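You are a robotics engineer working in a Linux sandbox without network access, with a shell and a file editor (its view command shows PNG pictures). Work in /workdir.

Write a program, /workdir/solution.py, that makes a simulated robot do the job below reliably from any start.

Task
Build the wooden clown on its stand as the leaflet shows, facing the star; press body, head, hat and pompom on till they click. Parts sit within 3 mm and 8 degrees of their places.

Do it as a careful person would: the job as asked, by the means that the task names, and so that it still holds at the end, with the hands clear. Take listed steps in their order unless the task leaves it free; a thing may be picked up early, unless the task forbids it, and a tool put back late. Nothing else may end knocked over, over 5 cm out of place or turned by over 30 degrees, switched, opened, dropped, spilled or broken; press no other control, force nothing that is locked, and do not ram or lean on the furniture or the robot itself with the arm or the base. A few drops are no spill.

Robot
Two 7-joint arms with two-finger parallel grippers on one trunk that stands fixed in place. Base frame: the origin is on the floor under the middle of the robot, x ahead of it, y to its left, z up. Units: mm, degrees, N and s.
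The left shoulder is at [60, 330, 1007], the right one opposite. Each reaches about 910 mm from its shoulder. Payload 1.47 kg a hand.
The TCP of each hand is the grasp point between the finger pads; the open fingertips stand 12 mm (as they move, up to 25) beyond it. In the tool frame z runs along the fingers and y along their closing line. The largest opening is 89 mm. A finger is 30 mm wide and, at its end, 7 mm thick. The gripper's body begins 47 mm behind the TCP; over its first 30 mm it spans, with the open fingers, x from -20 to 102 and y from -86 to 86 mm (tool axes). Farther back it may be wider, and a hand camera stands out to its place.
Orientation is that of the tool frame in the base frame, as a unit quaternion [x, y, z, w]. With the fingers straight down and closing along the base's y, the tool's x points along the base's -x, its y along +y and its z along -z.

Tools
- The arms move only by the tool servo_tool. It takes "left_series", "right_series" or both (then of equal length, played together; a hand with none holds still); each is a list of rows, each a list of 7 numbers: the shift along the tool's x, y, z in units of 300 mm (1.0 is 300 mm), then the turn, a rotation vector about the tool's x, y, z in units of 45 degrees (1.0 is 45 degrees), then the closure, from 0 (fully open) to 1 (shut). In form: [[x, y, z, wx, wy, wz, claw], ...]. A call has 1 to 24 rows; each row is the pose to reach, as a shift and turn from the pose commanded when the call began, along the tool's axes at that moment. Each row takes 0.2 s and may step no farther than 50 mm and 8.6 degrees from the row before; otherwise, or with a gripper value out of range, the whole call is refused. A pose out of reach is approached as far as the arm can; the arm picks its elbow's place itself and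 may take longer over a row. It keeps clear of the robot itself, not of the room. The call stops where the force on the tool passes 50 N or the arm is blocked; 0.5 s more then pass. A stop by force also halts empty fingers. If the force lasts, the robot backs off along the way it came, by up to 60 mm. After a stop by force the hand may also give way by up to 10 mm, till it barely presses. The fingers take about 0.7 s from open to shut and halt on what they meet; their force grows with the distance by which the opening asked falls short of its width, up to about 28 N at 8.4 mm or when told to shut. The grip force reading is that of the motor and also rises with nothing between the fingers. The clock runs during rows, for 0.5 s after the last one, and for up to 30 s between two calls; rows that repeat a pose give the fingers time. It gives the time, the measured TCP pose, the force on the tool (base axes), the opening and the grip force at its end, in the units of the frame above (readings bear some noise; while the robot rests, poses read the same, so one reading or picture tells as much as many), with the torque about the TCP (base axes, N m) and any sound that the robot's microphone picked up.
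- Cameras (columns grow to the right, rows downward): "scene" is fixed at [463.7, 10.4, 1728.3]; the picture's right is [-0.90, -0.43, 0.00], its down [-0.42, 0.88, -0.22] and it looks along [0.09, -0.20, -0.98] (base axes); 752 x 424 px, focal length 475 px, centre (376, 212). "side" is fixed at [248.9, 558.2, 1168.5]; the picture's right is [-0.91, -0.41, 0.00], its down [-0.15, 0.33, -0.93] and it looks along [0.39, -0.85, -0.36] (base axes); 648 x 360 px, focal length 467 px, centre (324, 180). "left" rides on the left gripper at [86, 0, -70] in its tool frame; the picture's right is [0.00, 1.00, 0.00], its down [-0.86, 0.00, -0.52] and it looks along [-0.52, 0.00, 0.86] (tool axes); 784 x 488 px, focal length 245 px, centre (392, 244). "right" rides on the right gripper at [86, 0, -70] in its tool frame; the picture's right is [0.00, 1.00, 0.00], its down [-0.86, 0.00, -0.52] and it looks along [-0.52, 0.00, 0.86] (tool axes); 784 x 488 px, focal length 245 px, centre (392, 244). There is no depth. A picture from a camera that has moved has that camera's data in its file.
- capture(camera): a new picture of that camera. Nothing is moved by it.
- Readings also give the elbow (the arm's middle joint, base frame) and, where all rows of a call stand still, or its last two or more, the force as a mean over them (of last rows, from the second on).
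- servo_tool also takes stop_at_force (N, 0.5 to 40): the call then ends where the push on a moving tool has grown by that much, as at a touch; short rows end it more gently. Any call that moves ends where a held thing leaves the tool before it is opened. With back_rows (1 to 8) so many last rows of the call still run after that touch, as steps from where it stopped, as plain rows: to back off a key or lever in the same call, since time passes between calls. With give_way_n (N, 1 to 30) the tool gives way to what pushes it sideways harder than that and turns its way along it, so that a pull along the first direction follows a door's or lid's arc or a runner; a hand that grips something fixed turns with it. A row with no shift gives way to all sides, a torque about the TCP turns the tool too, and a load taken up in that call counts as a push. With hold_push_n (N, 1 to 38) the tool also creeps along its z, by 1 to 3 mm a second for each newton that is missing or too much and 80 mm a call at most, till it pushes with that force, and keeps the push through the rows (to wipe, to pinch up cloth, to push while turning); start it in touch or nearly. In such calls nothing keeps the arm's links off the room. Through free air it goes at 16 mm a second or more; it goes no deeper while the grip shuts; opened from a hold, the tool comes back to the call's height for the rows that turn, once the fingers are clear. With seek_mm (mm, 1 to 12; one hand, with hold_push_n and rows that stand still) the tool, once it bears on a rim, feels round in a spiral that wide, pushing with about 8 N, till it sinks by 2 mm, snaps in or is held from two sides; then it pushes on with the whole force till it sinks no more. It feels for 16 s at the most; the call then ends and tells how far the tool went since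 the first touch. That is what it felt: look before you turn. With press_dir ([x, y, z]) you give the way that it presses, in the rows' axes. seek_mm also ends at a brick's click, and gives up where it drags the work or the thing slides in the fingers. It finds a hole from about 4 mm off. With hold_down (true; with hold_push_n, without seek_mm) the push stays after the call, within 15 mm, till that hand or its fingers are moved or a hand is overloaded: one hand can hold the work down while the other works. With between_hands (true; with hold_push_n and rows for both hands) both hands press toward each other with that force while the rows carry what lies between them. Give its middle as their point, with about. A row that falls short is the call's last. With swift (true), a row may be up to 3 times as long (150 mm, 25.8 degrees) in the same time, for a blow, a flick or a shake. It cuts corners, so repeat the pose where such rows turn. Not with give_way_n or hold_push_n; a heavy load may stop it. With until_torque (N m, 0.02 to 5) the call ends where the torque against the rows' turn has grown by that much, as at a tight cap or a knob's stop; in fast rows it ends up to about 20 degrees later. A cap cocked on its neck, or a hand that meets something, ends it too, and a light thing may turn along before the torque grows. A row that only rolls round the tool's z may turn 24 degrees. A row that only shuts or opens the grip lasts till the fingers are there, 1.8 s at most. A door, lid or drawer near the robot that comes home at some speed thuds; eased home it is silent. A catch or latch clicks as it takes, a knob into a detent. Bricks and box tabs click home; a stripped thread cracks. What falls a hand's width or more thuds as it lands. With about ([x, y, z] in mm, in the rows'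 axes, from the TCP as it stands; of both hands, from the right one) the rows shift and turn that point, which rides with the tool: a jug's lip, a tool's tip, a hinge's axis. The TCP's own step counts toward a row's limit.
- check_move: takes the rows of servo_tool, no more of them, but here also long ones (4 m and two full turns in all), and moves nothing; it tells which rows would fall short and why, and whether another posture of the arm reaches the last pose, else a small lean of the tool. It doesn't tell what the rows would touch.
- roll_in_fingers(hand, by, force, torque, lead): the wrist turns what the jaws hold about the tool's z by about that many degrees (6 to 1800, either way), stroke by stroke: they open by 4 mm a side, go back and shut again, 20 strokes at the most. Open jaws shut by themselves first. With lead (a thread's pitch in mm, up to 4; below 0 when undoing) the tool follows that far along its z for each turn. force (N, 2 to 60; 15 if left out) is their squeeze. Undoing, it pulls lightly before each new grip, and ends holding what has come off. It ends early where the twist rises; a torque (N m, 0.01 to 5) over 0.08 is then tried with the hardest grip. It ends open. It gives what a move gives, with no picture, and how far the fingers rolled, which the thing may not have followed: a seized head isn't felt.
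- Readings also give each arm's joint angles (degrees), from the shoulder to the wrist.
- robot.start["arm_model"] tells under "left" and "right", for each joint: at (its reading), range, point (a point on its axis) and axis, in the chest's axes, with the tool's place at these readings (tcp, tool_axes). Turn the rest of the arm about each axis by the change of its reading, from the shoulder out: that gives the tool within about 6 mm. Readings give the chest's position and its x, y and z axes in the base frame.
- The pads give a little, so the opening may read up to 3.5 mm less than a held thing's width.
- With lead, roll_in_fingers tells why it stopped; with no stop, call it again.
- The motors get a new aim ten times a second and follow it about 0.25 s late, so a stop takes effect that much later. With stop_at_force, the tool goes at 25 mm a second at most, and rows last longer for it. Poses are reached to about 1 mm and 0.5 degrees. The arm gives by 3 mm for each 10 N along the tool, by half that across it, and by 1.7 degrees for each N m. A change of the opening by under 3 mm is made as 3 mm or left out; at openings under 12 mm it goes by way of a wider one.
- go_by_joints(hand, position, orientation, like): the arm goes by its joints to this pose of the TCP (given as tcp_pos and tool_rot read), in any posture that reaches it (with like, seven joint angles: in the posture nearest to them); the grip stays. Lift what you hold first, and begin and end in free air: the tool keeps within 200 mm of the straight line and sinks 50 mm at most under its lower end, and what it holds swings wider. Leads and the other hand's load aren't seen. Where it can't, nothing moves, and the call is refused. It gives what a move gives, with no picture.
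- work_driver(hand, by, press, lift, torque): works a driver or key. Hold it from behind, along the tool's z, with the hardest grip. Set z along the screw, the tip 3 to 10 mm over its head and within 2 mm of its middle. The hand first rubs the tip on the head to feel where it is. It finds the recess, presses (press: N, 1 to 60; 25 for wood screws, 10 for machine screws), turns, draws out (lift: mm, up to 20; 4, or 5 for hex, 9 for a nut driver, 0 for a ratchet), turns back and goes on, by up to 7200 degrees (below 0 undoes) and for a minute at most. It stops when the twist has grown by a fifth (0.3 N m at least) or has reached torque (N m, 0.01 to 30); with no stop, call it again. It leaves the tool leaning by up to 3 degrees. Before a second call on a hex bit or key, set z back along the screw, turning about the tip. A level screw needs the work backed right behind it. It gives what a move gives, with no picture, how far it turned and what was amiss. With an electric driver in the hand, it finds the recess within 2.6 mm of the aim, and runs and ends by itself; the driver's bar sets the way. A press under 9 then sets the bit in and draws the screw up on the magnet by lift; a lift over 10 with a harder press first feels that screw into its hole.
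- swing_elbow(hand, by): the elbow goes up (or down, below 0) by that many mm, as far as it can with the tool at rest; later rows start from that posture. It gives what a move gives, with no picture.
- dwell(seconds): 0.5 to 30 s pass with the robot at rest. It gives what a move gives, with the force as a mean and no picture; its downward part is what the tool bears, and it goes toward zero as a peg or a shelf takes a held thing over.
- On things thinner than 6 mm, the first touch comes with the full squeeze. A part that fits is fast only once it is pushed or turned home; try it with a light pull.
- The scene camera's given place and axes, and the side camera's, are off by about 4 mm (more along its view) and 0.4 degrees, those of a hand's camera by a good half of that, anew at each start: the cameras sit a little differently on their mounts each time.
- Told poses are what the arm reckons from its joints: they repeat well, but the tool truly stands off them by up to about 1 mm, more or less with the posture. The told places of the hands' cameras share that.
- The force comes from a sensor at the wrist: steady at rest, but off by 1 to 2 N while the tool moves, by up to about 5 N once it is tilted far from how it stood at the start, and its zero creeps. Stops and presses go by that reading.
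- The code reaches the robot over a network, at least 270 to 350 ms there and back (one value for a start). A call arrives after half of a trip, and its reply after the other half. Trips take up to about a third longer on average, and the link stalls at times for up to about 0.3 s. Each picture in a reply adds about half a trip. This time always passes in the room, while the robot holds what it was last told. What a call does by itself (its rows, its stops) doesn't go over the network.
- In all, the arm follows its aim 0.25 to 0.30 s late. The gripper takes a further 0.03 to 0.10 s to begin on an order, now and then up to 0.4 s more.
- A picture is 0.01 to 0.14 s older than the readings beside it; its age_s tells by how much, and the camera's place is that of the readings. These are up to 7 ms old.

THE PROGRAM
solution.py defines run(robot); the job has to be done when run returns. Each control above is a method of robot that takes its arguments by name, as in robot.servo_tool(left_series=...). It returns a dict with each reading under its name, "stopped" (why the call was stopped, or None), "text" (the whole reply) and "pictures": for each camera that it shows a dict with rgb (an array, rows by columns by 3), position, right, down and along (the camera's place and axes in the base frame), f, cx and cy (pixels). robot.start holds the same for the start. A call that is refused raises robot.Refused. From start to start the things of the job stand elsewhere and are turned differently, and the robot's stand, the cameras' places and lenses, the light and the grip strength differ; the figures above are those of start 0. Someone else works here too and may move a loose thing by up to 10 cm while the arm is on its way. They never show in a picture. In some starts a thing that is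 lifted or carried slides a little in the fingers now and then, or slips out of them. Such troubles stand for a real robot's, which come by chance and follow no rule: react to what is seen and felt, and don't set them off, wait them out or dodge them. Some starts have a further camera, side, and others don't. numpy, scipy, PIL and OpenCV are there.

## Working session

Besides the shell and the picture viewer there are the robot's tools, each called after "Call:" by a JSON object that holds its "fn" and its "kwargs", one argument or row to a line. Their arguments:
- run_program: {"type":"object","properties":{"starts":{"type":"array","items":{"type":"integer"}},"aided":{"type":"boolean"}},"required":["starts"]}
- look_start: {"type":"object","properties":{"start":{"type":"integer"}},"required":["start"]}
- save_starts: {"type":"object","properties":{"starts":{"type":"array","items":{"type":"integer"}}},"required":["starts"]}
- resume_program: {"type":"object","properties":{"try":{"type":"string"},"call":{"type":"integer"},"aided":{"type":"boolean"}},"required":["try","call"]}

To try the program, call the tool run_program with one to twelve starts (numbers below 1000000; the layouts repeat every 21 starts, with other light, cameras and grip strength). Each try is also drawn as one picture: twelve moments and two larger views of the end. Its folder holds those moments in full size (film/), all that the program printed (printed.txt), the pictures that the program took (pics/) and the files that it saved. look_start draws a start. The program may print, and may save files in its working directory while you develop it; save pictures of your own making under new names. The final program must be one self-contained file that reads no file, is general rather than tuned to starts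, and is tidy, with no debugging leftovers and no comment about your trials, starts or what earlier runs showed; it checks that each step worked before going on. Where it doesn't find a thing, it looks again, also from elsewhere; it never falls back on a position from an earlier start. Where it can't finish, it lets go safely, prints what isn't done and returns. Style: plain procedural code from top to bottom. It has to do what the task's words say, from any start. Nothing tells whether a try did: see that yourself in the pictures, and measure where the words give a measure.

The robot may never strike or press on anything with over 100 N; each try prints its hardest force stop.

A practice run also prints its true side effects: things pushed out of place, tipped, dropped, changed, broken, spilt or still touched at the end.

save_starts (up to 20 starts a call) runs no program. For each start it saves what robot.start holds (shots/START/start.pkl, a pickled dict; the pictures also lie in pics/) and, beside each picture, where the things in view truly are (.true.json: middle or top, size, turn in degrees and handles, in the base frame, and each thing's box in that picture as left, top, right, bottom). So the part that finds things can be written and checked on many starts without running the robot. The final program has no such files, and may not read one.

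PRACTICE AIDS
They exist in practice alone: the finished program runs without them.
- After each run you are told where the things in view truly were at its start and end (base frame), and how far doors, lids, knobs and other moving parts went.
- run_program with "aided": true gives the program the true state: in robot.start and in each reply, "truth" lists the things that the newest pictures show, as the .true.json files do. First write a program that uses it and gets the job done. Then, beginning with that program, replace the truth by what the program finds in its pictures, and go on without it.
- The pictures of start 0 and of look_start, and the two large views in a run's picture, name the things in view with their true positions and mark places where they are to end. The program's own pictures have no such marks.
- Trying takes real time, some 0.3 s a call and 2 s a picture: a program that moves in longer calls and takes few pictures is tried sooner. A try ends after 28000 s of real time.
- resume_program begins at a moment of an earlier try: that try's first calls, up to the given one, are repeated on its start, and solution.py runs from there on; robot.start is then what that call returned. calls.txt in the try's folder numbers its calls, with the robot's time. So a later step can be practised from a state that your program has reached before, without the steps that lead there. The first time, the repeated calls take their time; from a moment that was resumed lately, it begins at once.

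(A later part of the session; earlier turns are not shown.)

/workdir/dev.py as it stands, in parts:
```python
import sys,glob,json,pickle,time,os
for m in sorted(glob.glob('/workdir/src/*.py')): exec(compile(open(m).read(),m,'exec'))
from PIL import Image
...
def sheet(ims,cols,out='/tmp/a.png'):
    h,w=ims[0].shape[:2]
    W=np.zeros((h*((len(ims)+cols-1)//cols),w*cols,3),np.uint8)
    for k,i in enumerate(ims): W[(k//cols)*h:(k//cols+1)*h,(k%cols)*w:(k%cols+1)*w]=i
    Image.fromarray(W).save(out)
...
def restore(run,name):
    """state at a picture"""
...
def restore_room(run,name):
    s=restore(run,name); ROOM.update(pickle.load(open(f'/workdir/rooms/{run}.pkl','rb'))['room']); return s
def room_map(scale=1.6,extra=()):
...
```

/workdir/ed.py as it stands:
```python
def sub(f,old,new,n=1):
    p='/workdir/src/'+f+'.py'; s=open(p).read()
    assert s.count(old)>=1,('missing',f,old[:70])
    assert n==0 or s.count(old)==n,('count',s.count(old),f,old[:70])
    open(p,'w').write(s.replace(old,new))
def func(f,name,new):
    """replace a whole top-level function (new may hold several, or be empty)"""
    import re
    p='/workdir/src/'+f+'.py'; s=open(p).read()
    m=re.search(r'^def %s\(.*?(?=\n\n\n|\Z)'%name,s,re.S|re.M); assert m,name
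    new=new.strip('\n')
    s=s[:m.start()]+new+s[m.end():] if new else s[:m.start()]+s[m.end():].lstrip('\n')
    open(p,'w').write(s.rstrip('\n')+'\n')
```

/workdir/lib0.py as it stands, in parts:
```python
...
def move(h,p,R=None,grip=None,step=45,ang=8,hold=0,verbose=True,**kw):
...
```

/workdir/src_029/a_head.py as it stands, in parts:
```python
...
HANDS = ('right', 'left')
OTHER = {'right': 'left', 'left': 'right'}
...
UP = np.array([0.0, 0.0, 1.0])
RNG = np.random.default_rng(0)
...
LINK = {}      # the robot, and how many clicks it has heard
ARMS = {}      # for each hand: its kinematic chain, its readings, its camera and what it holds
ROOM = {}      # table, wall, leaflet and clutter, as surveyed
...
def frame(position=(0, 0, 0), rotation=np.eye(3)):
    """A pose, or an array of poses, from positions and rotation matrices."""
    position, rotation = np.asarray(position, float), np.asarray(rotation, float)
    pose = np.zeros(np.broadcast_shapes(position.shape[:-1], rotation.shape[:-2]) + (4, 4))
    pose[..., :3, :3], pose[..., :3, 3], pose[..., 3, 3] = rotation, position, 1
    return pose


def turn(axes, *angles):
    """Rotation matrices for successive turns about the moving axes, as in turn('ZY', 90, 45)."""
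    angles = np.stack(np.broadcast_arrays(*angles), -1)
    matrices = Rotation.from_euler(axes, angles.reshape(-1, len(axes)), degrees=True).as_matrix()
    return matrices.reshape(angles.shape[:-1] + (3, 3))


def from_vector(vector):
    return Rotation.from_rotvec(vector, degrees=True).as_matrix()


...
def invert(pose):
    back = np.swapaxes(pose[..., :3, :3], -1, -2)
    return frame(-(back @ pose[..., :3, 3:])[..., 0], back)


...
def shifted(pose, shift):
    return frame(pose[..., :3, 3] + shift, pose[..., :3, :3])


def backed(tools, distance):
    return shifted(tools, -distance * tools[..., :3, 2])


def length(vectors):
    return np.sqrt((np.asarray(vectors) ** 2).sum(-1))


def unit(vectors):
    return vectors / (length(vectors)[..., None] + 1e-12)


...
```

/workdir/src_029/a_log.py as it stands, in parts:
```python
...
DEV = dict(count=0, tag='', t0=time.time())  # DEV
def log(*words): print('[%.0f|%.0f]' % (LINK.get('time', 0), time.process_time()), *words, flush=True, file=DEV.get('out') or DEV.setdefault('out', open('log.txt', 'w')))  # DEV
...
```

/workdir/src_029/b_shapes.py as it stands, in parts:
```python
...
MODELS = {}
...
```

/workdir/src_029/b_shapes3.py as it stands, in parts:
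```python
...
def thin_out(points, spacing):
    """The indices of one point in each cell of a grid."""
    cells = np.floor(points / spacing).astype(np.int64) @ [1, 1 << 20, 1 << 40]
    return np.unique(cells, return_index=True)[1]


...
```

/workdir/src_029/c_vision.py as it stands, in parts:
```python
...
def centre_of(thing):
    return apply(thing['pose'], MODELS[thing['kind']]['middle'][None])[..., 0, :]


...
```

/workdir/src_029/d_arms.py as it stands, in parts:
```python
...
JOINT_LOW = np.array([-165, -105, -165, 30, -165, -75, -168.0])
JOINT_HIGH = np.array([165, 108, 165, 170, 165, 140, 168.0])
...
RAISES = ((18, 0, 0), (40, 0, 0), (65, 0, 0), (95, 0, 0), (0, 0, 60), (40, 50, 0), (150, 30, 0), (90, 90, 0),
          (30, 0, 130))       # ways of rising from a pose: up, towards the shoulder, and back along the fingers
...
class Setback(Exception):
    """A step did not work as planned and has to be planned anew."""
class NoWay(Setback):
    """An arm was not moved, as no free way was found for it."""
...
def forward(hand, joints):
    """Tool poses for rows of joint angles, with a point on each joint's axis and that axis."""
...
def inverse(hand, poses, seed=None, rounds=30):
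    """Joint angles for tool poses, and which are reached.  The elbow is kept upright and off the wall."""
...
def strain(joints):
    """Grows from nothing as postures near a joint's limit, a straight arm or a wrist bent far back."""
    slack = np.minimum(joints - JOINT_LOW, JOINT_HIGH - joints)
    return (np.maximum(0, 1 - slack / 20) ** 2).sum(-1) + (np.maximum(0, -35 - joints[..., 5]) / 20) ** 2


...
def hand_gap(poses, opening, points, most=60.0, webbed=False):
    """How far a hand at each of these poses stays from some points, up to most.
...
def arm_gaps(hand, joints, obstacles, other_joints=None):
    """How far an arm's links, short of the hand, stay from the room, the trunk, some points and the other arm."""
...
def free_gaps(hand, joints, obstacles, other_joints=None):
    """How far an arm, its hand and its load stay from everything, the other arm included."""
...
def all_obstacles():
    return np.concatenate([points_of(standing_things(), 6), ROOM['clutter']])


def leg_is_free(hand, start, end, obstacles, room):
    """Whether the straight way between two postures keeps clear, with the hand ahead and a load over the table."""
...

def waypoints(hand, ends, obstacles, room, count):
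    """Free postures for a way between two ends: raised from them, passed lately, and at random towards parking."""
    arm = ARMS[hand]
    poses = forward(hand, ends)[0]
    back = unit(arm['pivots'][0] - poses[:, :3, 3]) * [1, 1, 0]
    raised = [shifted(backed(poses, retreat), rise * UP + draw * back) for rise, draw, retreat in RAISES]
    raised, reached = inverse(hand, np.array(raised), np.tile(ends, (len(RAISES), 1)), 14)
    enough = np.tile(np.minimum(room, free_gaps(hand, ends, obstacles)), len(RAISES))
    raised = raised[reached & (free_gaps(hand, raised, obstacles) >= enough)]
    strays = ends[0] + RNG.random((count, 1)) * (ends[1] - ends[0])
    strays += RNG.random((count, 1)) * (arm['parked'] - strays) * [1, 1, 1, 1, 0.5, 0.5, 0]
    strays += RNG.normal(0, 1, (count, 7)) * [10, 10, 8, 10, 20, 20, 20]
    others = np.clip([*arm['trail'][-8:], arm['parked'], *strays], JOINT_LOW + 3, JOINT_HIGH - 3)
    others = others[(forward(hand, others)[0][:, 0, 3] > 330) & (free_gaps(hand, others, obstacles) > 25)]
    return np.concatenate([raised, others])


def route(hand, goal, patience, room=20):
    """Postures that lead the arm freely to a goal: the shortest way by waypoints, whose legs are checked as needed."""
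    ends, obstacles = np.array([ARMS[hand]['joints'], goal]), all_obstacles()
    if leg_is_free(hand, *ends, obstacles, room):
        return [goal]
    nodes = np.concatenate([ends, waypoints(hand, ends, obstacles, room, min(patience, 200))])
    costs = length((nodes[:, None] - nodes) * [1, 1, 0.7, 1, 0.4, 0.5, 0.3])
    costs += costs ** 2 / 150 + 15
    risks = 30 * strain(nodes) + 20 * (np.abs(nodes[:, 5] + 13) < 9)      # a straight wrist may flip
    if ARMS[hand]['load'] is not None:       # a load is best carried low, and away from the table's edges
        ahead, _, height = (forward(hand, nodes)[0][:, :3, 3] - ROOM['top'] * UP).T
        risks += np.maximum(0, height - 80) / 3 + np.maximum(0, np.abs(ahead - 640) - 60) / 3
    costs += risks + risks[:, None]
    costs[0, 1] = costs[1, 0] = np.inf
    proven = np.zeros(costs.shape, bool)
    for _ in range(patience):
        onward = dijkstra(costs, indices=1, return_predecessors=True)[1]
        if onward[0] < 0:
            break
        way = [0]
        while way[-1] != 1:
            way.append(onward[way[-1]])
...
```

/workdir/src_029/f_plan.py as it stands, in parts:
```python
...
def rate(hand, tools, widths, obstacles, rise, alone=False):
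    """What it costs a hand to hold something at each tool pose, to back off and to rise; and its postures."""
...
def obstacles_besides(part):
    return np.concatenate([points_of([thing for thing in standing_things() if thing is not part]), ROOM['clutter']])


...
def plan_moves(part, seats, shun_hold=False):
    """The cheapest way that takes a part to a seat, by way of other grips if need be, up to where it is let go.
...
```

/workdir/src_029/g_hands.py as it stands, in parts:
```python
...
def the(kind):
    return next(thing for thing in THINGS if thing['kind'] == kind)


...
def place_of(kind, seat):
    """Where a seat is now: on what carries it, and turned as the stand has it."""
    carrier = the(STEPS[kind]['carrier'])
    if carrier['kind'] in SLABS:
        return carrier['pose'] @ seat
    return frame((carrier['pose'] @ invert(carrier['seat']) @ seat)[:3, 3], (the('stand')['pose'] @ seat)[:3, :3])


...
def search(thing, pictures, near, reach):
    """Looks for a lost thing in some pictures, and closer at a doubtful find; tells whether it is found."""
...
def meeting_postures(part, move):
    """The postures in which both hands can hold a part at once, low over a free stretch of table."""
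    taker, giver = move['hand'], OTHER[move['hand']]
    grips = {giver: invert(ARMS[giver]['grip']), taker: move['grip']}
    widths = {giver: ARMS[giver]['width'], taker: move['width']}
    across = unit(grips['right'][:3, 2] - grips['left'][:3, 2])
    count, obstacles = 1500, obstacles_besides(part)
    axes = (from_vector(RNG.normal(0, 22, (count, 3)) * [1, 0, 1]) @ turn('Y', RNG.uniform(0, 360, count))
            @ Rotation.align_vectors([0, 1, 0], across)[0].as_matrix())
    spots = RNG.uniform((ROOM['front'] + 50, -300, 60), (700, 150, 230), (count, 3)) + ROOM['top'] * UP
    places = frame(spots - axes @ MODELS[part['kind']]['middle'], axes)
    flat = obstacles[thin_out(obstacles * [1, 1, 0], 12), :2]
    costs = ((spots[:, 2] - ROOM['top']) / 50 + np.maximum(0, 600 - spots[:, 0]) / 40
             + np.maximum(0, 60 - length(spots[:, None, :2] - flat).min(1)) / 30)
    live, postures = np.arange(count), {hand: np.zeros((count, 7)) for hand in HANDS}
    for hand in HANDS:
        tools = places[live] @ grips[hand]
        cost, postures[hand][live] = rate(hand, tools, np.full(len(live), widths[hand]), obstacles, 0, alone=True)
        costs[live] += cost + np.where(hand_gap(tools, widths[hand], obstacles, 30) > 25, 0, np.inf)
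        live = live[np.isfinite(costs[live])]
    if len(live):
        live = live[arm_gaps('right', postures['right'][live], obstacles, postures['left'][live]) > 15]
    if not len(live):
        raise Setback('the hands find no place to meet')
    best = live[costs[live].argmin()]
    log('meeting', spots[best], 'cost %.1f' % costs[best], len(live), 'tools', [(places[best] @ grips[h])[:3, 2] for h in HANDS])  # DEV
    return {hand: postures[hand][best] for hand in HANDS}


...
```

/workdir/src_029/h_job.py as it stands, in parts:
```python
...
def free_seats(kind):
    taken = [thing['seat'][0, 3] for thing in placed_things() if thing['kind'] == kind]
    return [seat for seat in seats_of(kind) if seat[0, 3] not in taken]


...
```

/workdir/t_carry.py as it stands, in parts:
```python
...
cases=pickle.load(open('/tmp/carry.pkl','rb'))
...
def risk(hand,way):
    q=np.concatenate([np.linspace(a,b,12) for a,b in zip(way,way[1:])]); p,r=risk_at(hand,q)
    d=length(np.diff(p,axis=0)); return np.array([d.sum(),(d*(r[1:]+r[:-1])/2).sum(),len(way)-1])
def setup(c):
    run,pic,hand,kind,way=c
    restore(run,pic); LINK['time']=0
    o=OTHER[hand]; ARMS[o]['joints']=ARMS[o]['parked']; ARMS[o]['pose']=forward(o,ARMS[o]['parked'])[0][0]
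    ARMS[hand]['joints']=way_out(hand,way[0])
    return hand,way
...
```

```bash
cd /workdir && cat > /tmp/e.py <<'EOF'
import sys; sys.path.insert(0,'/workdir')
from ed import *
func('d_arms','waypoints','''
def waypoints(hand, ends, obstacles, room, count):
    """Free postures for a way between two ends: raised from them, passed lately, and at random towards parking.

    For a load there are also some near the straight line.
    """
    arm = ARMS[hand]
    poses = forward(hand, ends)[0]
    back = unit(arm['pivots'][0] - poses[:, :3, 3]) * [1, 1, 0]
    raised = [shifted(backed(poses, retreat), rise * UP + draw * back) for rise, draw, retreat in RAISES]
    raised, reached = inverse(hand, np.array(raised), np.tile(ends, (len(RAISES), 1)), 14)
    enough = np.tile(np.minimum(room, free_gaps(hand, ends, obstacles)), len(RAISES))
    raised = raised[reached & (free_gaps(hand, raised, obstacles) >= enough)]
    shares = RNG.random((count, 1))
    between = ends[0] + shares * (ends[1] - ends[0])
    strays = between + RNG.random((count, 1)) * (arm['parked'] - between) * [1, 1, 1, 1, 0.5, 0.5, 0]
    strays += RNG.normal(0, 1, (count, 7)) * [10, 10, 8, 10, 20, 20, 20]
    if arm['load'] is not None:
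        spots = poses[0, :3, 3] + shares * (poses[1] - poses[0])[:3, 3] + RNG.normal((0, 0, 10), (45, 45, 30), (count, 3))
        low, reached = inverse(hand, frame(spots, forward(hand, between)[0][:, :3, :3]), between, 14)
        strays = np.r_[strays[::2], low[reached]]
    others = np.clip([*arm['trail'][-8:], arm['parked'], *strays], JOINT_LOW + 3, JOINT_HIGH - 3)
    others = others[(forward(hand, others)[0][:, 0, 3] > 330) & (free_gaps(hand, others, obstacles) > 25)]
    return np.concatenate([raised, others])


def carrying_costs(hand, nodes):
    """For the legs between some postures: how far a load goes, weighted by how high and near the table's edge it is."""
    arm, count = ARMS[hand], len(nodes)
    halfway = forward(hand, (nodes[:, None] + nodes).reshape(-1, 7) / 2)[0] @ arm['grip']
    spots = centre_of(dict(arm['load'], pose=halfway)).reshape(count, count, 3)
    weights = np.exp(-np.clip(spots[..., 0] - ROOM['front'], 10, 160) / np.maximum(spots[..., 2] - ROOM['top'], 5))
    halves = length(spots - spots.diagonal().T) * (weights + weights.diagonal())
    return DEV.get('lam', 1) * (halves + halves.T)
''')
sub('d_arms','''    if ARMS[hand]['load'] is not None:       # a load is best carried low, and away from the table's edges
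        ahead, _, height = (forward(hand, nodes)[0][:, :3, 3] - ROOM['top'] * UP).T
        risks += np.maximum(0, height - 80) / 3 + np.maximum(0, np.abs(ahead - 640) - 60) / 3
    costs += risks + risks[:, None]
''','''    costs += risks + risks[:, None] + (0 if ARMS[hand]['load'] is None else carrying_costs(hand, nodes))
''')
EOF
./py /tmp/e.py
cat > t_route.py <<'EOF'
from t_carry import *
import sys
if len(sys.argv)>2 and sys.argv[2]=='old':
    exec(compile(open('/workdir/src_029/d_arms.py').read(),'old','exec'),sys.modules['dev'].__dict__)
import dev
DEV['lam']=float(sys.argv[1])
tot=0; t0=time.process_time(); fails=0; rows=[]
for c in cases[::int(os.environ.get('STEP',1))]:
    hand,way=setup(c)
    r=risk(hand,way)
    t=time.process_time()
    try: w=dev.route(hand,way[-1],400)
    except dev.NoWay: fails+=1; w=way[1:]
    except Exception as e:
        if 'no free way' in str(e): fails+=1; w=way[1:]
        else: raise
    n=risk(hand,[way[0],ARMS[hand]['joints'],*w]); n[2]-=1
    rows.append((c[0],c[1],c[3],r,n,time.process_time()-t))
    tot=tot+np.array([r,n])
print(sys.argv[1:],'actual / new: path, risk, legs per run'); print(tot/11*int(os.environ.get('STEP',1))); print('cpu per route %.2f max %.1f'%((time.process_time()-t0)/len(rows),max(r[5] for r in rows)),'fails',fails)
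pickle.dump(rows,open('/tmp/rows_%s.pkl'%'_'.join(sys.argv[1:]),'wb'))
EOF
(timeout 550 ./py t_route.py 1 old > /tmp/o1.txt 2>&1 &) ; timeout 550 ./py t_route.py 1; sleep 2; cat /tmp/o1.txt
```

```text
['1'] actual / new: path, risk, legs per run
[[6398.25  858.91   50.73]
 [4779.26  506.63   50.18]]
cpu per route 1.48 max 15.9 fails 4
['1', 'old'] actual / new: path, risk, legs per run
[[6398.25  858.91   50.73]
 [6522.86  929.21   40.82]]
cpu per route 0.53 max 4.6 fails 0
```

```bash
cd /workdir && cat > /tmp/e.py <<'EOF'
import sys; sys.path.insert(0,'/workdir')
from ed import *
func('d_arms','waypoints','''
def waypoints(hand, ends, obstacles, room, count, low):
    """Free postures for a way between two ends: raised from them, passed lately, and at random towards parking.

    For a low way there are also some with the tool near its straight line.
    """
    arm = ARMS[hand]
    poses = forward(hand, ends)[0]
    back = unit(arm['pivots'][0] - poses[:, :3, 3]) * [1, 1, 0]
    raised = [shifted(backed(poses, retreat), rise * UP + draw * back) for rise, draw, retreat in RAISES]
    raised, reached = inverse(hand, np.array(raised), np.tile(ends, (len(RAISES), 1)), 14)
    enough = np.tile(np.minimum(room, free_gaps(hand, ends, obstacles)), len(RAISES))
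    raised = raised[reached & (free_gaps(hand, raised, obstacles) >= enough)]
    shares = RNG.random((count, 1))
    between = ends[0] + shares * (ends[1] - ends[0])
    strays = between + RNG.random((count, 1)) * (arm['parked'] - between) * [1, 1, 1, 1, 0.5, 0.5, 0]
    strays += RNG.normal(0, 1, (count, 7)) * [10, 10, 8, 10, 20, 20, 20]
    if low:
        spots = (poses[0] + shares[..., None] * (poses[1] - poses[0]))[:, :3, 3]
        spots += RNG.normal((0, 0, 10), (45, 45, 30), (count, 3))
        near, reached = inverse(hand, frame(spots, forward(hand, between)[0][:, :3, :3]), between, 14)
        strays = np.r_[strays[::3], near[reached]]
    others = np.clip([*arm['trail'][-8:], arm['parked'], *strays], JOINT_LOW + 3, JOINT_HIGH - 3)
    others = others[(forward(hand, others)[0][:, 0, 3] > 330) & (free_gaps(hand, others, obstacles) > 25)]
    return np.concatenate([raised, others])
''')
func('d_arms','route','''
def cheapest_way(hand, nodes, obstacles, room, patience):
    """The cheapest free way from the first of some postures to the second, if any; legs are checked as needed."""
    costs = length((nodes[:, None] - nodes) * [1, 1, 0.7, 1, 0.4, 0.5, 0.3])
    costs += costs ** 2 / 150 + 15
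    risks = 30 * strain(nodes) + 20 * (np.abs(nodes[:, 5] + 13) < 9)      # a straight wrist may flip
    costs += risks + risks[:, None] + (0 if ARMS[hand]['load'] is None else carrying_costs(hand, nodes))
    costs[0, 1] = costs[1, 0] = np.inf
    proven = np.zeros(costs.shape, bool)
    for _ in range(patience):
        onward = dijkstra(costs, indices=1, return_predecessors=True)[1]
        if onward[0] < 0:
            break
        way = [0]
        while way[-1] != 1:
            way.append(onward[way[-1]])
        for a, b in sorted(zip(way, way[1:]), key=lambda leg: min(leg)):
            proven[a, b] = proven[b, a] = proven[a, b] or leg_is_free(hand, nodes[a], nodes[b], obstacles, room)
            if not proven[a, b]:
                costs[[a, b]] += 6 * ~proven[[a, b]]
                costs[a, b] = np.inf
                costs = np.maximum(costs, costs.T)
                break
        else:
            log('route', hand, 'by', way, 'of', len(nodes), 'tries', _, 'room', room)  # DEV
            return list(nodes[way[1:]])
    return []


def route(hand, goal, patience):
    """Postures that lead an arm freely to a goal: low if it has a load, and closer to things if it must."""
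    arm = ARMS[hand]
    ends, obstacles = np.array([arm['joints'], goal]), all_obstacles()
    for room, low in [(20, True)] * (arm['load'] is not None) + [(20, False)] + [(12, False)] * (patience > 200):
        if leg_is_free(hand, *ends, obstacles, room):
            return [goal]
        nodes = np.concatenate([ends, waypoints(hand, ends, obstacles, room, min(patience, 200), low)])
        way = cheapest_way(hand, nodes, obstacles, room, patience)
        if way:
            return way
    if patience > 200:
        arm['barred'] = []
    raise NoWay('no free way for the %s arm' % hand)
''')
EOF
./py /tmp/e.py
(timeout 570 ./py t_route.py 2 > /tmp/o1.txt 2>&1 &) ; timeout 570 ./py t_route.py 1; sleep 20; cat /tmp/o1.txt
```

```text
['1'] actual / new: path, risk, legs per run
[[6398.25  858.91   50.73]
 [4745.69  500.81   50.36]]
cpu per route 1.32 max 12.6 fails 0
```

```bash
cd /workdir && sleep 30; cat /tmp/o1.txt; cat > /tmp/s.py <<'EOF'
import pickle,numpy as np,collections
rows=pickle.load(open('/tmp/rows_1.pkl','rb'))
d=collections.defaultdict(lambda:np.zeros(5))
for run,pic,kind,r,n,t in rows: d[kind]+=[1,r[0],r[1],n[0],n[1]]
for k,v in d.items(): print(k,(v/11).round(1))
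rows.sort(key=lambda r:-r[4][1])
for r in rows[:15]: print(r[0],r[1],r[2],r[3].round(),r[4].round())
EOF
./py /tmp/s.py
```

```text
['2'] actual / new: path, risk, legs per run
[[6398.25  858.91   50.73]
 [4712.58  487.44   51.36]]
cpu per route 1.45 max 12.8 fails 0
shoe [  2.2 605.   44.5 498.4  28.5]
frill [  2.  630.5  51.  464.2  27.1]
bead [  2.  566.5  53.9 409.8  28.9]
body [  1.7 508.8  54.5 403.1  33.6]
balloon [  1.  545.   90.4 429.1  73.7]
arm [   4.  1253.6  215.7  929.3  120.2]
ruff [  0.9 339.8  42.8 275.2  26.5]
head [  1.7 680.9 117.7 450.7  62.2]
hair [  0.9 426.   63.  295.4  29.4]
hat [  0.9 399.3  58.2 284.7  33.7]
pompom [  0.9 442.8  67.2 306.   37. ]
029_start110 p241 balloon [747. 149.   6.] [487. 114.   4.]
029_start116 p243 balloon [670.  97.   5.] [590. 103.   4.]
029_start114 p222 balloon [539.  72.   4.] [630. 102.   4.]
029_start115 p213 balloon [967. 169.   4.] [588.  98.   3.]
029_start112 p212 balloon [702. 127.   3.] [363.  94.   4.]
029_start118 p246 balloon [407. 100.   4.] [459.  92.   4.]
029_start111 p228 balloon [743. 131.   5.] [582.  87.   3.]
029_start120 p201 head [415.  93.   4.] [390.  80.   3.]
029_start112 p131 arm [638. 105.   4.] [441.  78.   4.]
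029_start115 p114 arm [471.  79.   4.] [285.  70.   4.]
029_start118 p017 shoe [395.  93.   3.] [360.  70.   3.]
029_start120 p106 arm [426. 132.   4.] [331.  69.   4.]
029_start116 p138 arm [290.  61.   1.] [290.  61.   1.]
029_start112 p143 ruff [309.  75.   2.] [279.  57.   3.]
029_start117 p271 balloon [628.  57.   5.] [591.  57.   3.]
```

```bash
cd /workdir && cat > /tmp/e.py <<'EOF'
import sys; sys.path.insert(0,'/workdir')
from ed import *
func('d_arms','carrying_costs','''
def exposure(spots):
    """From 0 to 1: how badly a thing would bounce off from some spots, by their height and the table's front edge."""
    return np.exp(-np.clip(spots[..., 0] - ROOM['front'], 10, 160) / np.maximum(spots[..., 2] - ROOM['top'], 5))


def carrying_costs(hand, nodes):
    """For the legs between some postures: how far a load goes on each, weighted by its exposure."""
    arm, count = ARMS[hand], len(nodes)
    halfway = forward(hand, (nodes[:, None] + nodes).reshape(-1, 7) / 2)[0] @ arm['grip']
    spots = centre_of(dict(arm['load'], pose=halfway)).reshape(count, count, 3)
    halves = length(spots - spots.diagonal().T) * (exposure(spots) + exposure(spots.diagonal().T))
    return halves + halves.T
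''')
sub('g_hands',"""    best = live[costs[live].argmin()]
    log('meeting'""","""    best = live[costs[live].argmin()]
    DEV['meet'] = (spots[live], costs[live])  # DEV
    log('meeting'""")
EOF
./py /tmp/e.py
cat > t_meet.py <<'EOF'
from t_carry import *
import dev
out=[]
for f in sorted(glob.glob('runs/029_*/log.txt')):
    run=f.split('/')[1]; pic=None
    import re
    for l in open(f):
        m=re.search(r'\] picture (p\d+) ',l)
        if m: pic=m.group(1)
        if re.search(r'== \w+ pass',l):
            restore(run,pic); LINK['time']=0
            hand=next((h for h in HANDS if ARMS[h]['load'] is not None),None)
            if hand is None: continue
            part=ARMS[hand]['load']; ARMS[hand]['since']=0
            seats=[place_of(part['kind'],s) for s in free_seats(part['kind'])]
            moves=plan_moves(part,seats)
            if not moves or moves[0]['action']!='pass': continue
            out.append((run,pic,hand,moves))
pickle.dump(out,open('/tmp/meet.pkl','wb')); print(len(out))
EOF
timeout 570 ./py t_meet.py
```

```text
37
```

```bash
cd /workdir && cat > t_meet2.py <<'EOF'
from t_carry import *
import dev
res=[]
for run,pic,hand,moves in pickle.load(open('/tmp/meet.pkl','rb')):
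    restore(run,pic); LINK['time']=0
    part=ARMS[hand]['load']
    t=time.process_time()
    try: meeting_postures(part,moves[0])
    except Exception as e: print(run,pic,e); continue
    s,c=DEV['meet']
    goal=moves[-1].get('place',the('stand')['pose'])[:3,3]
    res.append((run,part['kind'],centre_of(part),goal,s,c,ROOM['front']))
    b=c.argmin()
    print(run,part['kind'],len(s),'from',centre_of(part).round(),'to',goal.round(),'best',s[b].round(),'%.1f'%c[b],'expo %.2f'%exposure(s[b]),'min expo %.2f'%exposure(s).min(),'cpu %.1f'%(time.process_time()-t))
pickle.dump(res,open('/tmp/meet2.pkl','wb'))
EOF
timeout 570 ./py t_meet2.py
```

```text
029_start110 body 95 from [ 657. -299.  793.] to [671. -19. 800.] best [585. 149. 850.] 7.1 expo 0.42 min expo 0.22 cpu 1.7
029_start110 arm 90 from [784. 110. 782.] to [674. -37. 838.] best [605. -45. 879.] 6.5 expo 0.44 min expo 0.33 cpu 1.9
029_start110 arm 81 from [567.  54. 783.] to [674. -37. 838.] best [558. -25. 838.] 4.3 expo 0.50 min expo 0.38 cpu 2.3
029_start110 head 73 from [ 756. -296.  797.] to [671. -19. 862.] best [ 561. -125.  884.] 6.7 expo 0.61 min expo 0.39 cpu 1.9
029_start111 arm 86 from [550.  19. 782.] to [ 718. -107.  838.] best [616.  21. 899.] 7.7 expo 0.45 min expo 0.36 cpu 2.0
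029_start111 arm 75 from [565. -18. 782.] to [732. -72. 838.] best [649. -26. 917.] 6.8 expo 0.41 min expo 0.37 cpu 1.8
029_start111 head 125 from [ 547. -272.  797.] to [725. -89. 862.] best [613. -44. 850.] 3.3 expo 0.33 min expo 0.24 cpu 2.2
029_start112 arm 121 from [635. 125. 782.] to [614. -61. 839.] best [586. 130. 804.] 2.5 expo 0.22 min expo 0.22 cpu 2.2
029_start112 arm 63 from [598. 117. 849.] to [614. -61. 839.] best [650. 148. 932.] 6.7 expo 0.43 min expo 0.39 cpu 2.4
029_start113 body 79 from [ 642. -337.  794.] to [697. -45. 800.] best [ 603. -254.  828.] 4.4 expo 0.28 min expo 0.22 cpu 1.8
029_start113 arm 130 from [ 782. -147.  783.] to [697. -26. 839.] best [ 553. -122.  822.] 7.4 expo 0.47 min expo 0.19 cpu 1.9
029_start113 arm 92 from [575.  -9. 781.] to [698. -65. 838.] best [565. -94. 809.] 3.6 expo 0.34 min expo 0.25 cpu 2.0
029_start114 body 37 from [ 806. -116.  792.] to [705. -56. 799.] best [ 563. -129.  891.] 6.0 expo 0.61 min expo 0.38 cpu 1.5
029_start114 arm 101 from [584. 184. 782.] to [708. -35. 838.] best [608.  68. 860.] 8.0 expo 0.38 min expo 0.33 cpu 2.0
029_start114 head 45 from [ 696. -183.  795.] to [707. -56. 862.] best [598. -61. 927.] 7.5 expo 0.56 min expo 0.45 cpu 1.8
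029_start115 body 49 from [805. -15. 793.] to [ 698. -133.  799.] best [ 600. -140.  919.] 5.9 expo 0.54 min expo 0.33 cpu 1.8
029_start115 arm 61 from [711.  67. 782.] to [ 698. -113.  838.] best [576.  -1. 888.] 6.3 expo 0.56 min expo 0.32 cpu 1.9
029_start115 arm 121 from [599. -78. 848.] to [ 698. -113.  838.] best [587. -54. 840.] 4.6 expo 0.38 min expo 0.22 cpu 2.0
029_start115 head 86 from [ 524. -321.  796.] to [ 698. -132.  861.] best [591. -19. 833.] 4.2 expo 0.34 min expo 0.31 cpu 2.0
029_start116 body 128 from [785.  22. 794.] to [702. -46. 800.] best [603.  26. 867.] 4.1 expo 0.41 min expo 0.31 cpu 2.1
029_start116 arm 106 from [ 593. -153.  783.] to [703. -27. 839.] best [585.  26. 905.] 7.9 expo 0.56 min expo 0.24 cpu 2.0
029_start116 arm 70 from [585. -52. 783.] to [703. -64. 839.] best [548. -11. 838.] 8.3 expo 0.55 min expo 0.35 cpu 1.9
029_start116 head 29 from [ 782. -328.  798.] to [702. -46. 862.] best [550. -36. 894.] 6.2 expo 0.68 min expo 0.32 cpu 2.6
029_start117 arm 120 from [ 745. -233.  783.] to [ 699. -129.  839.] best [596. -74. 820.] 4.0 expo 0.26 min expo 0.16 cpu 1.9
029_start117 arm 142 from [ 615. -135.  947.] to [ 699. -166.  838.] best [638. 114. 906.] 5.8 expo 0.41 min expo 0.29 cpu 2.2
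029_start117 arm 74 from [615. -90. 848.] to [ 699. -166.  838.] best [638. 148. 883.] 5.7 expo 0.35 min expo 0.26 cpu 2.0
029_start117 arm 90 from [578. -96. 895.] to [ 699. -166.  838.] best [595. 149. 908.] 7.5 expo 0.53 min expo 0.41 cpu 1.9
029_start117 head 61 from [ 557. -301.  796.] to [ 699. -148.  862.] best [625. -63. 965.] 7.1 expo 0.55 min expo 0.44 cpu 2.2
029_start118 arm 103 from [592.  68. 782.] to [659.  13. 838.] best [ 578. -206.  826.] 6.4 expo 0.36 min expo 0.30 cpu 2.0
029_start118 arm 169 from [546.  25. 850.] to [697.  11. 838.] best [ 646. -167.  858.] 4.7 expo 0.27 min expo 0.13 cpu 2.2
029_start119 body 41 from [ 604. -158.  793.] to [683. -46. 800.] best [569.  40. 922.] 6.3 expo 0.65 min expo 0.39 cpu 1.5
029_start119 arm 71 from [662. 158. 782.] to [702. -47. 839.] best [ 699. -116.  928.] 6.5 expo 0.43 min expo 0.39 cpu 1.7
029_start119 head 69 from [805. 102. 797.] to [682. -45. 863.] best [558. -42. 871.] 7.5 expo 0.60 min expo 0.29 cpu 1.9
029_start120 arm 91 from [652. 171. 781.] to [ 676. -105.  838.] best [589. -81. 859.] 8.4 expo 0.44 min expo 0.32 cpu 1.7
029_start120 arm 71 from [840.   9. 782.] to [680. -67. 838.] best [ 568. -172.  839.] 6.9 expo 0.45 min expo 0.27 cpu 1.8
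029_start120 head 47 from [ 657. -210.  796.] to [678. -87. 862.] best [599.  17. 960.] 6.7 expo 0.61 min expo 0.32 cpu 1.5
029_start120 head 41 from [689. 232. 795.] to [678. -87. 862.] best [579. -11. 876.] 7.4 expo 0.52 min expo 0.31 cpu 1.7
```

```bash
cd /workdir && cat > /tmp/e.py <<'EOF'
import sys; sys.path.insert(0,'/workdir')
from ed import *
func('g_hands','meeting_postures','''
def rate_hand_overs(part, move, places):
    """What it costs to pass a part over at each of some poses, and the postures of both arms.

    It is best done low over a free stretch of table, and on the way to the stand.
    """
    taker, giver, obstacles = move['hand'], OTHER[move['hand']], obstacles_besides(part)
    holds = {giver: (invert(ARMS[giver]['grip']), ARMS[giver]['width']), taker: (move['grip'], move['width'])}
    spots, flat = centre_of(dict(part, pose=places)), obstacles[thin_out(obstacles * [1, 1, 0], 12), :2]
    carried = length(spots - centre_of(part)) + length(spots - centre_of(the('stand')))
    costs = exposure(spots) * (6 + carried / 40) + np.maximum(0, 60 - KDTree(flat).query(spots[:, :2])[0]) / 30
    live, postures = np.arange(len(places)), {hand: np.zeros((len(places), 7)) for hand in HANDS}
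    for hand in HANDS:
        tools, width = places[live] @ holds[hand][0], holds[hand][1]
        cost, postures[hand][live] = rate(hand, tools, np.full(len(live), width), obstacles, 0, alone=True)
        costs[live] += cost + np.where(hand_gap(tools, width, obstacles, 30) > 25, 0, np.inf)
        live = live[np.isfinite(costs[live])]
    if len(live):
        costs[live[arm_gaps('right', postures['right'][live], obstacles, postures['left'][live]) < 15]] = np.inf
    return costs, postures


def meeting_postures(part, move, count=1500):
    """The postures in which both hands best hold a part at once: picked by chance, then bettered."""
    giver, middle = OTHER[move['hand']], frame(MODELS[part['kind']]['middle'])
    across = unit(invert(ARMS[giver]['grip'])[:3, 2] - move['grip'][:3, 2]) * (1 if giver == 'right' else -1)
    axes = (from_vector(RNG.normal(0, 22, (count, 3)) * [1, 0, 1]) @ turn('Y', RNG.uniform(0, 360, count))
            @ Rotation.align_vectors([0, 1, 0], across)[0].as_matrix())
    spots = RNG.uniform((ROOM['front'] + 50, -300, 60), (700, 150, 230), (count, 3)) + ROOM['top'] * UP
    for _ in range(3):
        costs, postures = rate_hand_overs(part, move, frame(spots, axes) @ invert(middle))
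        if not np.isfinite(costs.min()):
            raise Setback('the hands find no place to meet')
        DEV['meet'] = (spots[np.isfinite(costs)], costs[np.isfinite(costs)]); log('meeting', spots[costs.argmin()], 'cost %.1f' % costs.min(), np.isfinite(costs).sum())  # DEV
        best = np.resize(np.argsort(costs)[:min(12, np.isfinite(costs).sum())], 400)
        steps = RNG.normal(0, 1, (len(best), 6)) * (20, 25, 15, 7, 7, 7) * (np.arange(len(best)) >= 12)[:, None]
        spots, axes = spots[best] + steps[:, :3], from_vector(steps[:, 3:]) @ axes[best]
    return {hand: postures[hand][costs.argmin()] for hand in HANDS}
''')
EOF
./py /tmp/e.py; timeout 570 ./py t_meet2.py
```

```text
029_start110 body 118 from [ 657. -299.  793.] to [671. -19. 800.] best [653. 187. 816.] 6.5 expo 0.12 min expo 0.12 cpu 5.0
029_start110 arm 236 from [784. 110. 782.] to [674. -37. 838.] best [659. 192. 851.] 7.6 expo 0.24 min expo 0.24 cpu 4.6
029_start110 arm 180 from [567.  54. 783.] to [674. -37. 838.] best [585. -57. 817.] 4.8 expo 0.29 min expo 0.22 cpu 4.1
029_start110 head 173 from [ 756. -296.  797.] to [671. -19. 862.] best [607. -94. 844.] 9.1 expo 0.33 min expo 0.33 cpu 3.7
029_start111 arm 190 from [550.  19. 782.] to [ 718. -107.  838.] best [658. -46. 839.] 7.8 expo 0.20 min expo 0.20 cpu 3.6
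029_start111 arm 169 from [565. -18. 782.] to [732. -72. 838.] best [647. -65. 875.] 8.4 expo 0.31 min expo 0.31 cpu 3.5
029_start111 head 135 from [ 547. -272.  797.] to [725. -89. 862.] best [625. -87. 824.] 4.4 expo 0.20 min expo 0.17 cpu 3.3
029_start112 arm 232 from [635. 125. 782.] to [614. -61. 839.] best [636. 155. 801.] 1.3 expo 0.09 min expo 0.08 cpu 3.2
029_start112 arm 221 from [598. 117. 849.] to [614. -61. 839.] best [652. 157. 914.] 8.9 expo 0.40 min expo 0.34 cpu 3.3
029_start113 body 181 from [ 642. -337.  794.] to [697. -45. 800.] best [ 606. -147.  816.] 5.1 expo 0.22 min expo 0.16 cpu 2.7
029_start113 arm 188 from [ 782. -147.  783.] to [697. -26. 839.] best [ 636. -119.  815.] 7.5 expo 0.14 min expo 0.14 cpu 3.5
029_start113 arm 229 from [575.  -9. 781.] to [698. -65. 838.] best [ 584. -106.  765.] 0.6 expo 0.02 min expo 0.02 cpu 3.7
029_start114 body 226 from [ 806. -116.  792.] to [705. -56. 799.] best [622. -69. 842.] 6.7 expo 0.28 min expo 0.20 cpu 3.1
029_start114 arm 149 from [584. 184. 782.] to [708. -35. 838.] best [629.  62. 863.] 10.7 expo 0.32 min expo 0.27 cpu 3.6
029_start114 head 155 from [ 696. -183.  795.] to [707. -56. 862.] best [601. -92. 858.] 10.2 expo 0.39 min expo 0.37 cpu 3.5
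029_start115 body 204 from [805. -15. 793.] to [ 698. -133.  799.] best [632. -25. 866.] 7.8 expo 0.32 min expo 0.26 cpu 2.7
029_start115 arm 152 from [711.  67. 782.] to [ 698. -113.  838.] best [599.   2. 823.] 7.0 expo 0.27 min expo 0.18 cpu 3.1
029_start115 arm 214 from [599. -78. 848.] to [ 698. -113.  838.] best [607. -86. 819.] 4.9 expo 0.23 min expo 0.19 cpu 3.6
029_start115 head 186 from [ 524. -321.  796.] to [ 698. -132.  861.] best [593. -61. 821.] 5.9 expo 0.28 min expo 0.26 cpu 3.8
029_start116 body 186 from [785.  22. 794.] to [702. -46. 800.] best [627. -97. 829.] 5.0 expo 0.22 min expo 0.20 cpu 3.8
029_start116 arm 168 from [ 593. -153.  783.] to [703. -27. 839.] best [605. -96. 817.] 8.0 expo 0.22 min expo 0.22 cpu 3.2
029_start116 arm 143 from [585. -52. 783.] to [703. -64. 839.] best [582. -40. 826.] 8.7 expo 0.34 min expo 0.23 cpu 3.1
029_start116 head 160 from [ 782. -328.  798.] to [702. -46. 862.] best [623. -80. 908.] 10.3 expo 0.45 min expo 0.23 cpu 2.8
029_start117 arm 257 from [ 745. -233.  783.] to [ 699. -129.  839.] best [629. 173. 776.] 2.8 expo 0.02 min expo 0.02 cpu 3.4
029_start117 arm 195 from [ 615. -135.  947.] to [ 699. -166.  838.] best [ 641. -125.  918.] 8.6 expo 0.43 min expo 0.39 cpu 4.0
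029_start117 arm 209 from [615. -90. 848.] to [ 699. -166.  838.] best [615. 180. 807.] 6.3 expo 0.15 min expo 0.15 cpu 3.0
029_start117 arm 215 from [578. -96. 895.] to [ 699. -166.  838.] best [612. -78. 889.] 9.9 expo 0.44 min expo 0.39 cpu 3.3
029_start117 head 140 from [ 557. -301.  796.] to [ 699. -148.  862.] best [ 623. -201.  910.] 11.0 expo 0.46 min expo 0.44 cpu 3.3
029_start118 arm 150 from [592.  68. 782.] to [659.  13. 838.] best [636. 200. 830.] 6.4 expo 0.20 min expo 0.16 cpu 3.3
029_start118 arm 245 from [546.  25. 850.] to [697.  11. 838.] best [ 673. -145.  804.] 3.8 expo 0.08 min expo 0.08 cpu 3.8
029_start119 body 166 from [ 604. -158.  793.] to [683. -46. 800.] best [585. -54. 829.] 6.4 expo 0.35 min expo 0.24 cpu 3.2
029_start119 arm 188 from [662. 158. 782.] to [702. -47. 839.] best [647. 156. 863.] 6.9 expo 0.28 min expo 0.28 cpu 4.2
029_start119 head 199 from [805. 102. 797.] to [682. -45. 863.] best [683. 212. 854.] 8.9 expo 0.25 min expo 0.25 cpu 4.3
029_start120 arm 218 from [652. 171. 781.] to [ 676. -105.  838.] best [637. 189. 854.] 9.8 expo 0.28 min expo 0.27 cpu 4.0
029_start120 arm 144 from [840.   9. 782.] to [680. -67. 838.] best [668. 182. 846.] 9.2 expo 0.22 min expo 0.20 cpu 4.0
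029_start120 head 163 from [ 657. -210.  796.] to [678. -87. 862.] best [641. 198. 820.] 6.8 expo 0.15 min expo 0.15 cpu 3.0
029_start120 head 191 from [689. 232. 795.] to [678. -87. 862.] best [643. 125. 828.] 8.3 expo 0.18 min expo 0.18 cpu 3.3
```

```bash
cd /workdir && cat > /tmp/s.py <<'EOF'
import sys; sys.path.insert(0,'/workdir')
from dev import *
ims=[]
for run in ['015_start0','015_start1','015_start2','015_start3','017_start14','017_start15','018_start37','018_start39']:
    restore_room(run,'p013'); ims.append(room_map(0.8))
sheet(ims,2)
EOF
./py /tmp/s.py; ./py - <<'EOF'
import json,glob
for n in range(0,20,3):
    t=json.load(open(glob.glob(f'/workdir/shots/{n}/pics/*scene*.true.json')[0]))
    t=t if isinstance(t,list) else t.get('things',t)
    print(n,[(x['name'],x.get('centre'),x.get('size')) for x in t if not any(k in x['name'] for k in ('clown','frill','bead','ruff','yarn','pompom','balloon','doll'))])
EOF
```

```text
0 []
3 []
6 []
9 []
12 []
15 []
18 []
```

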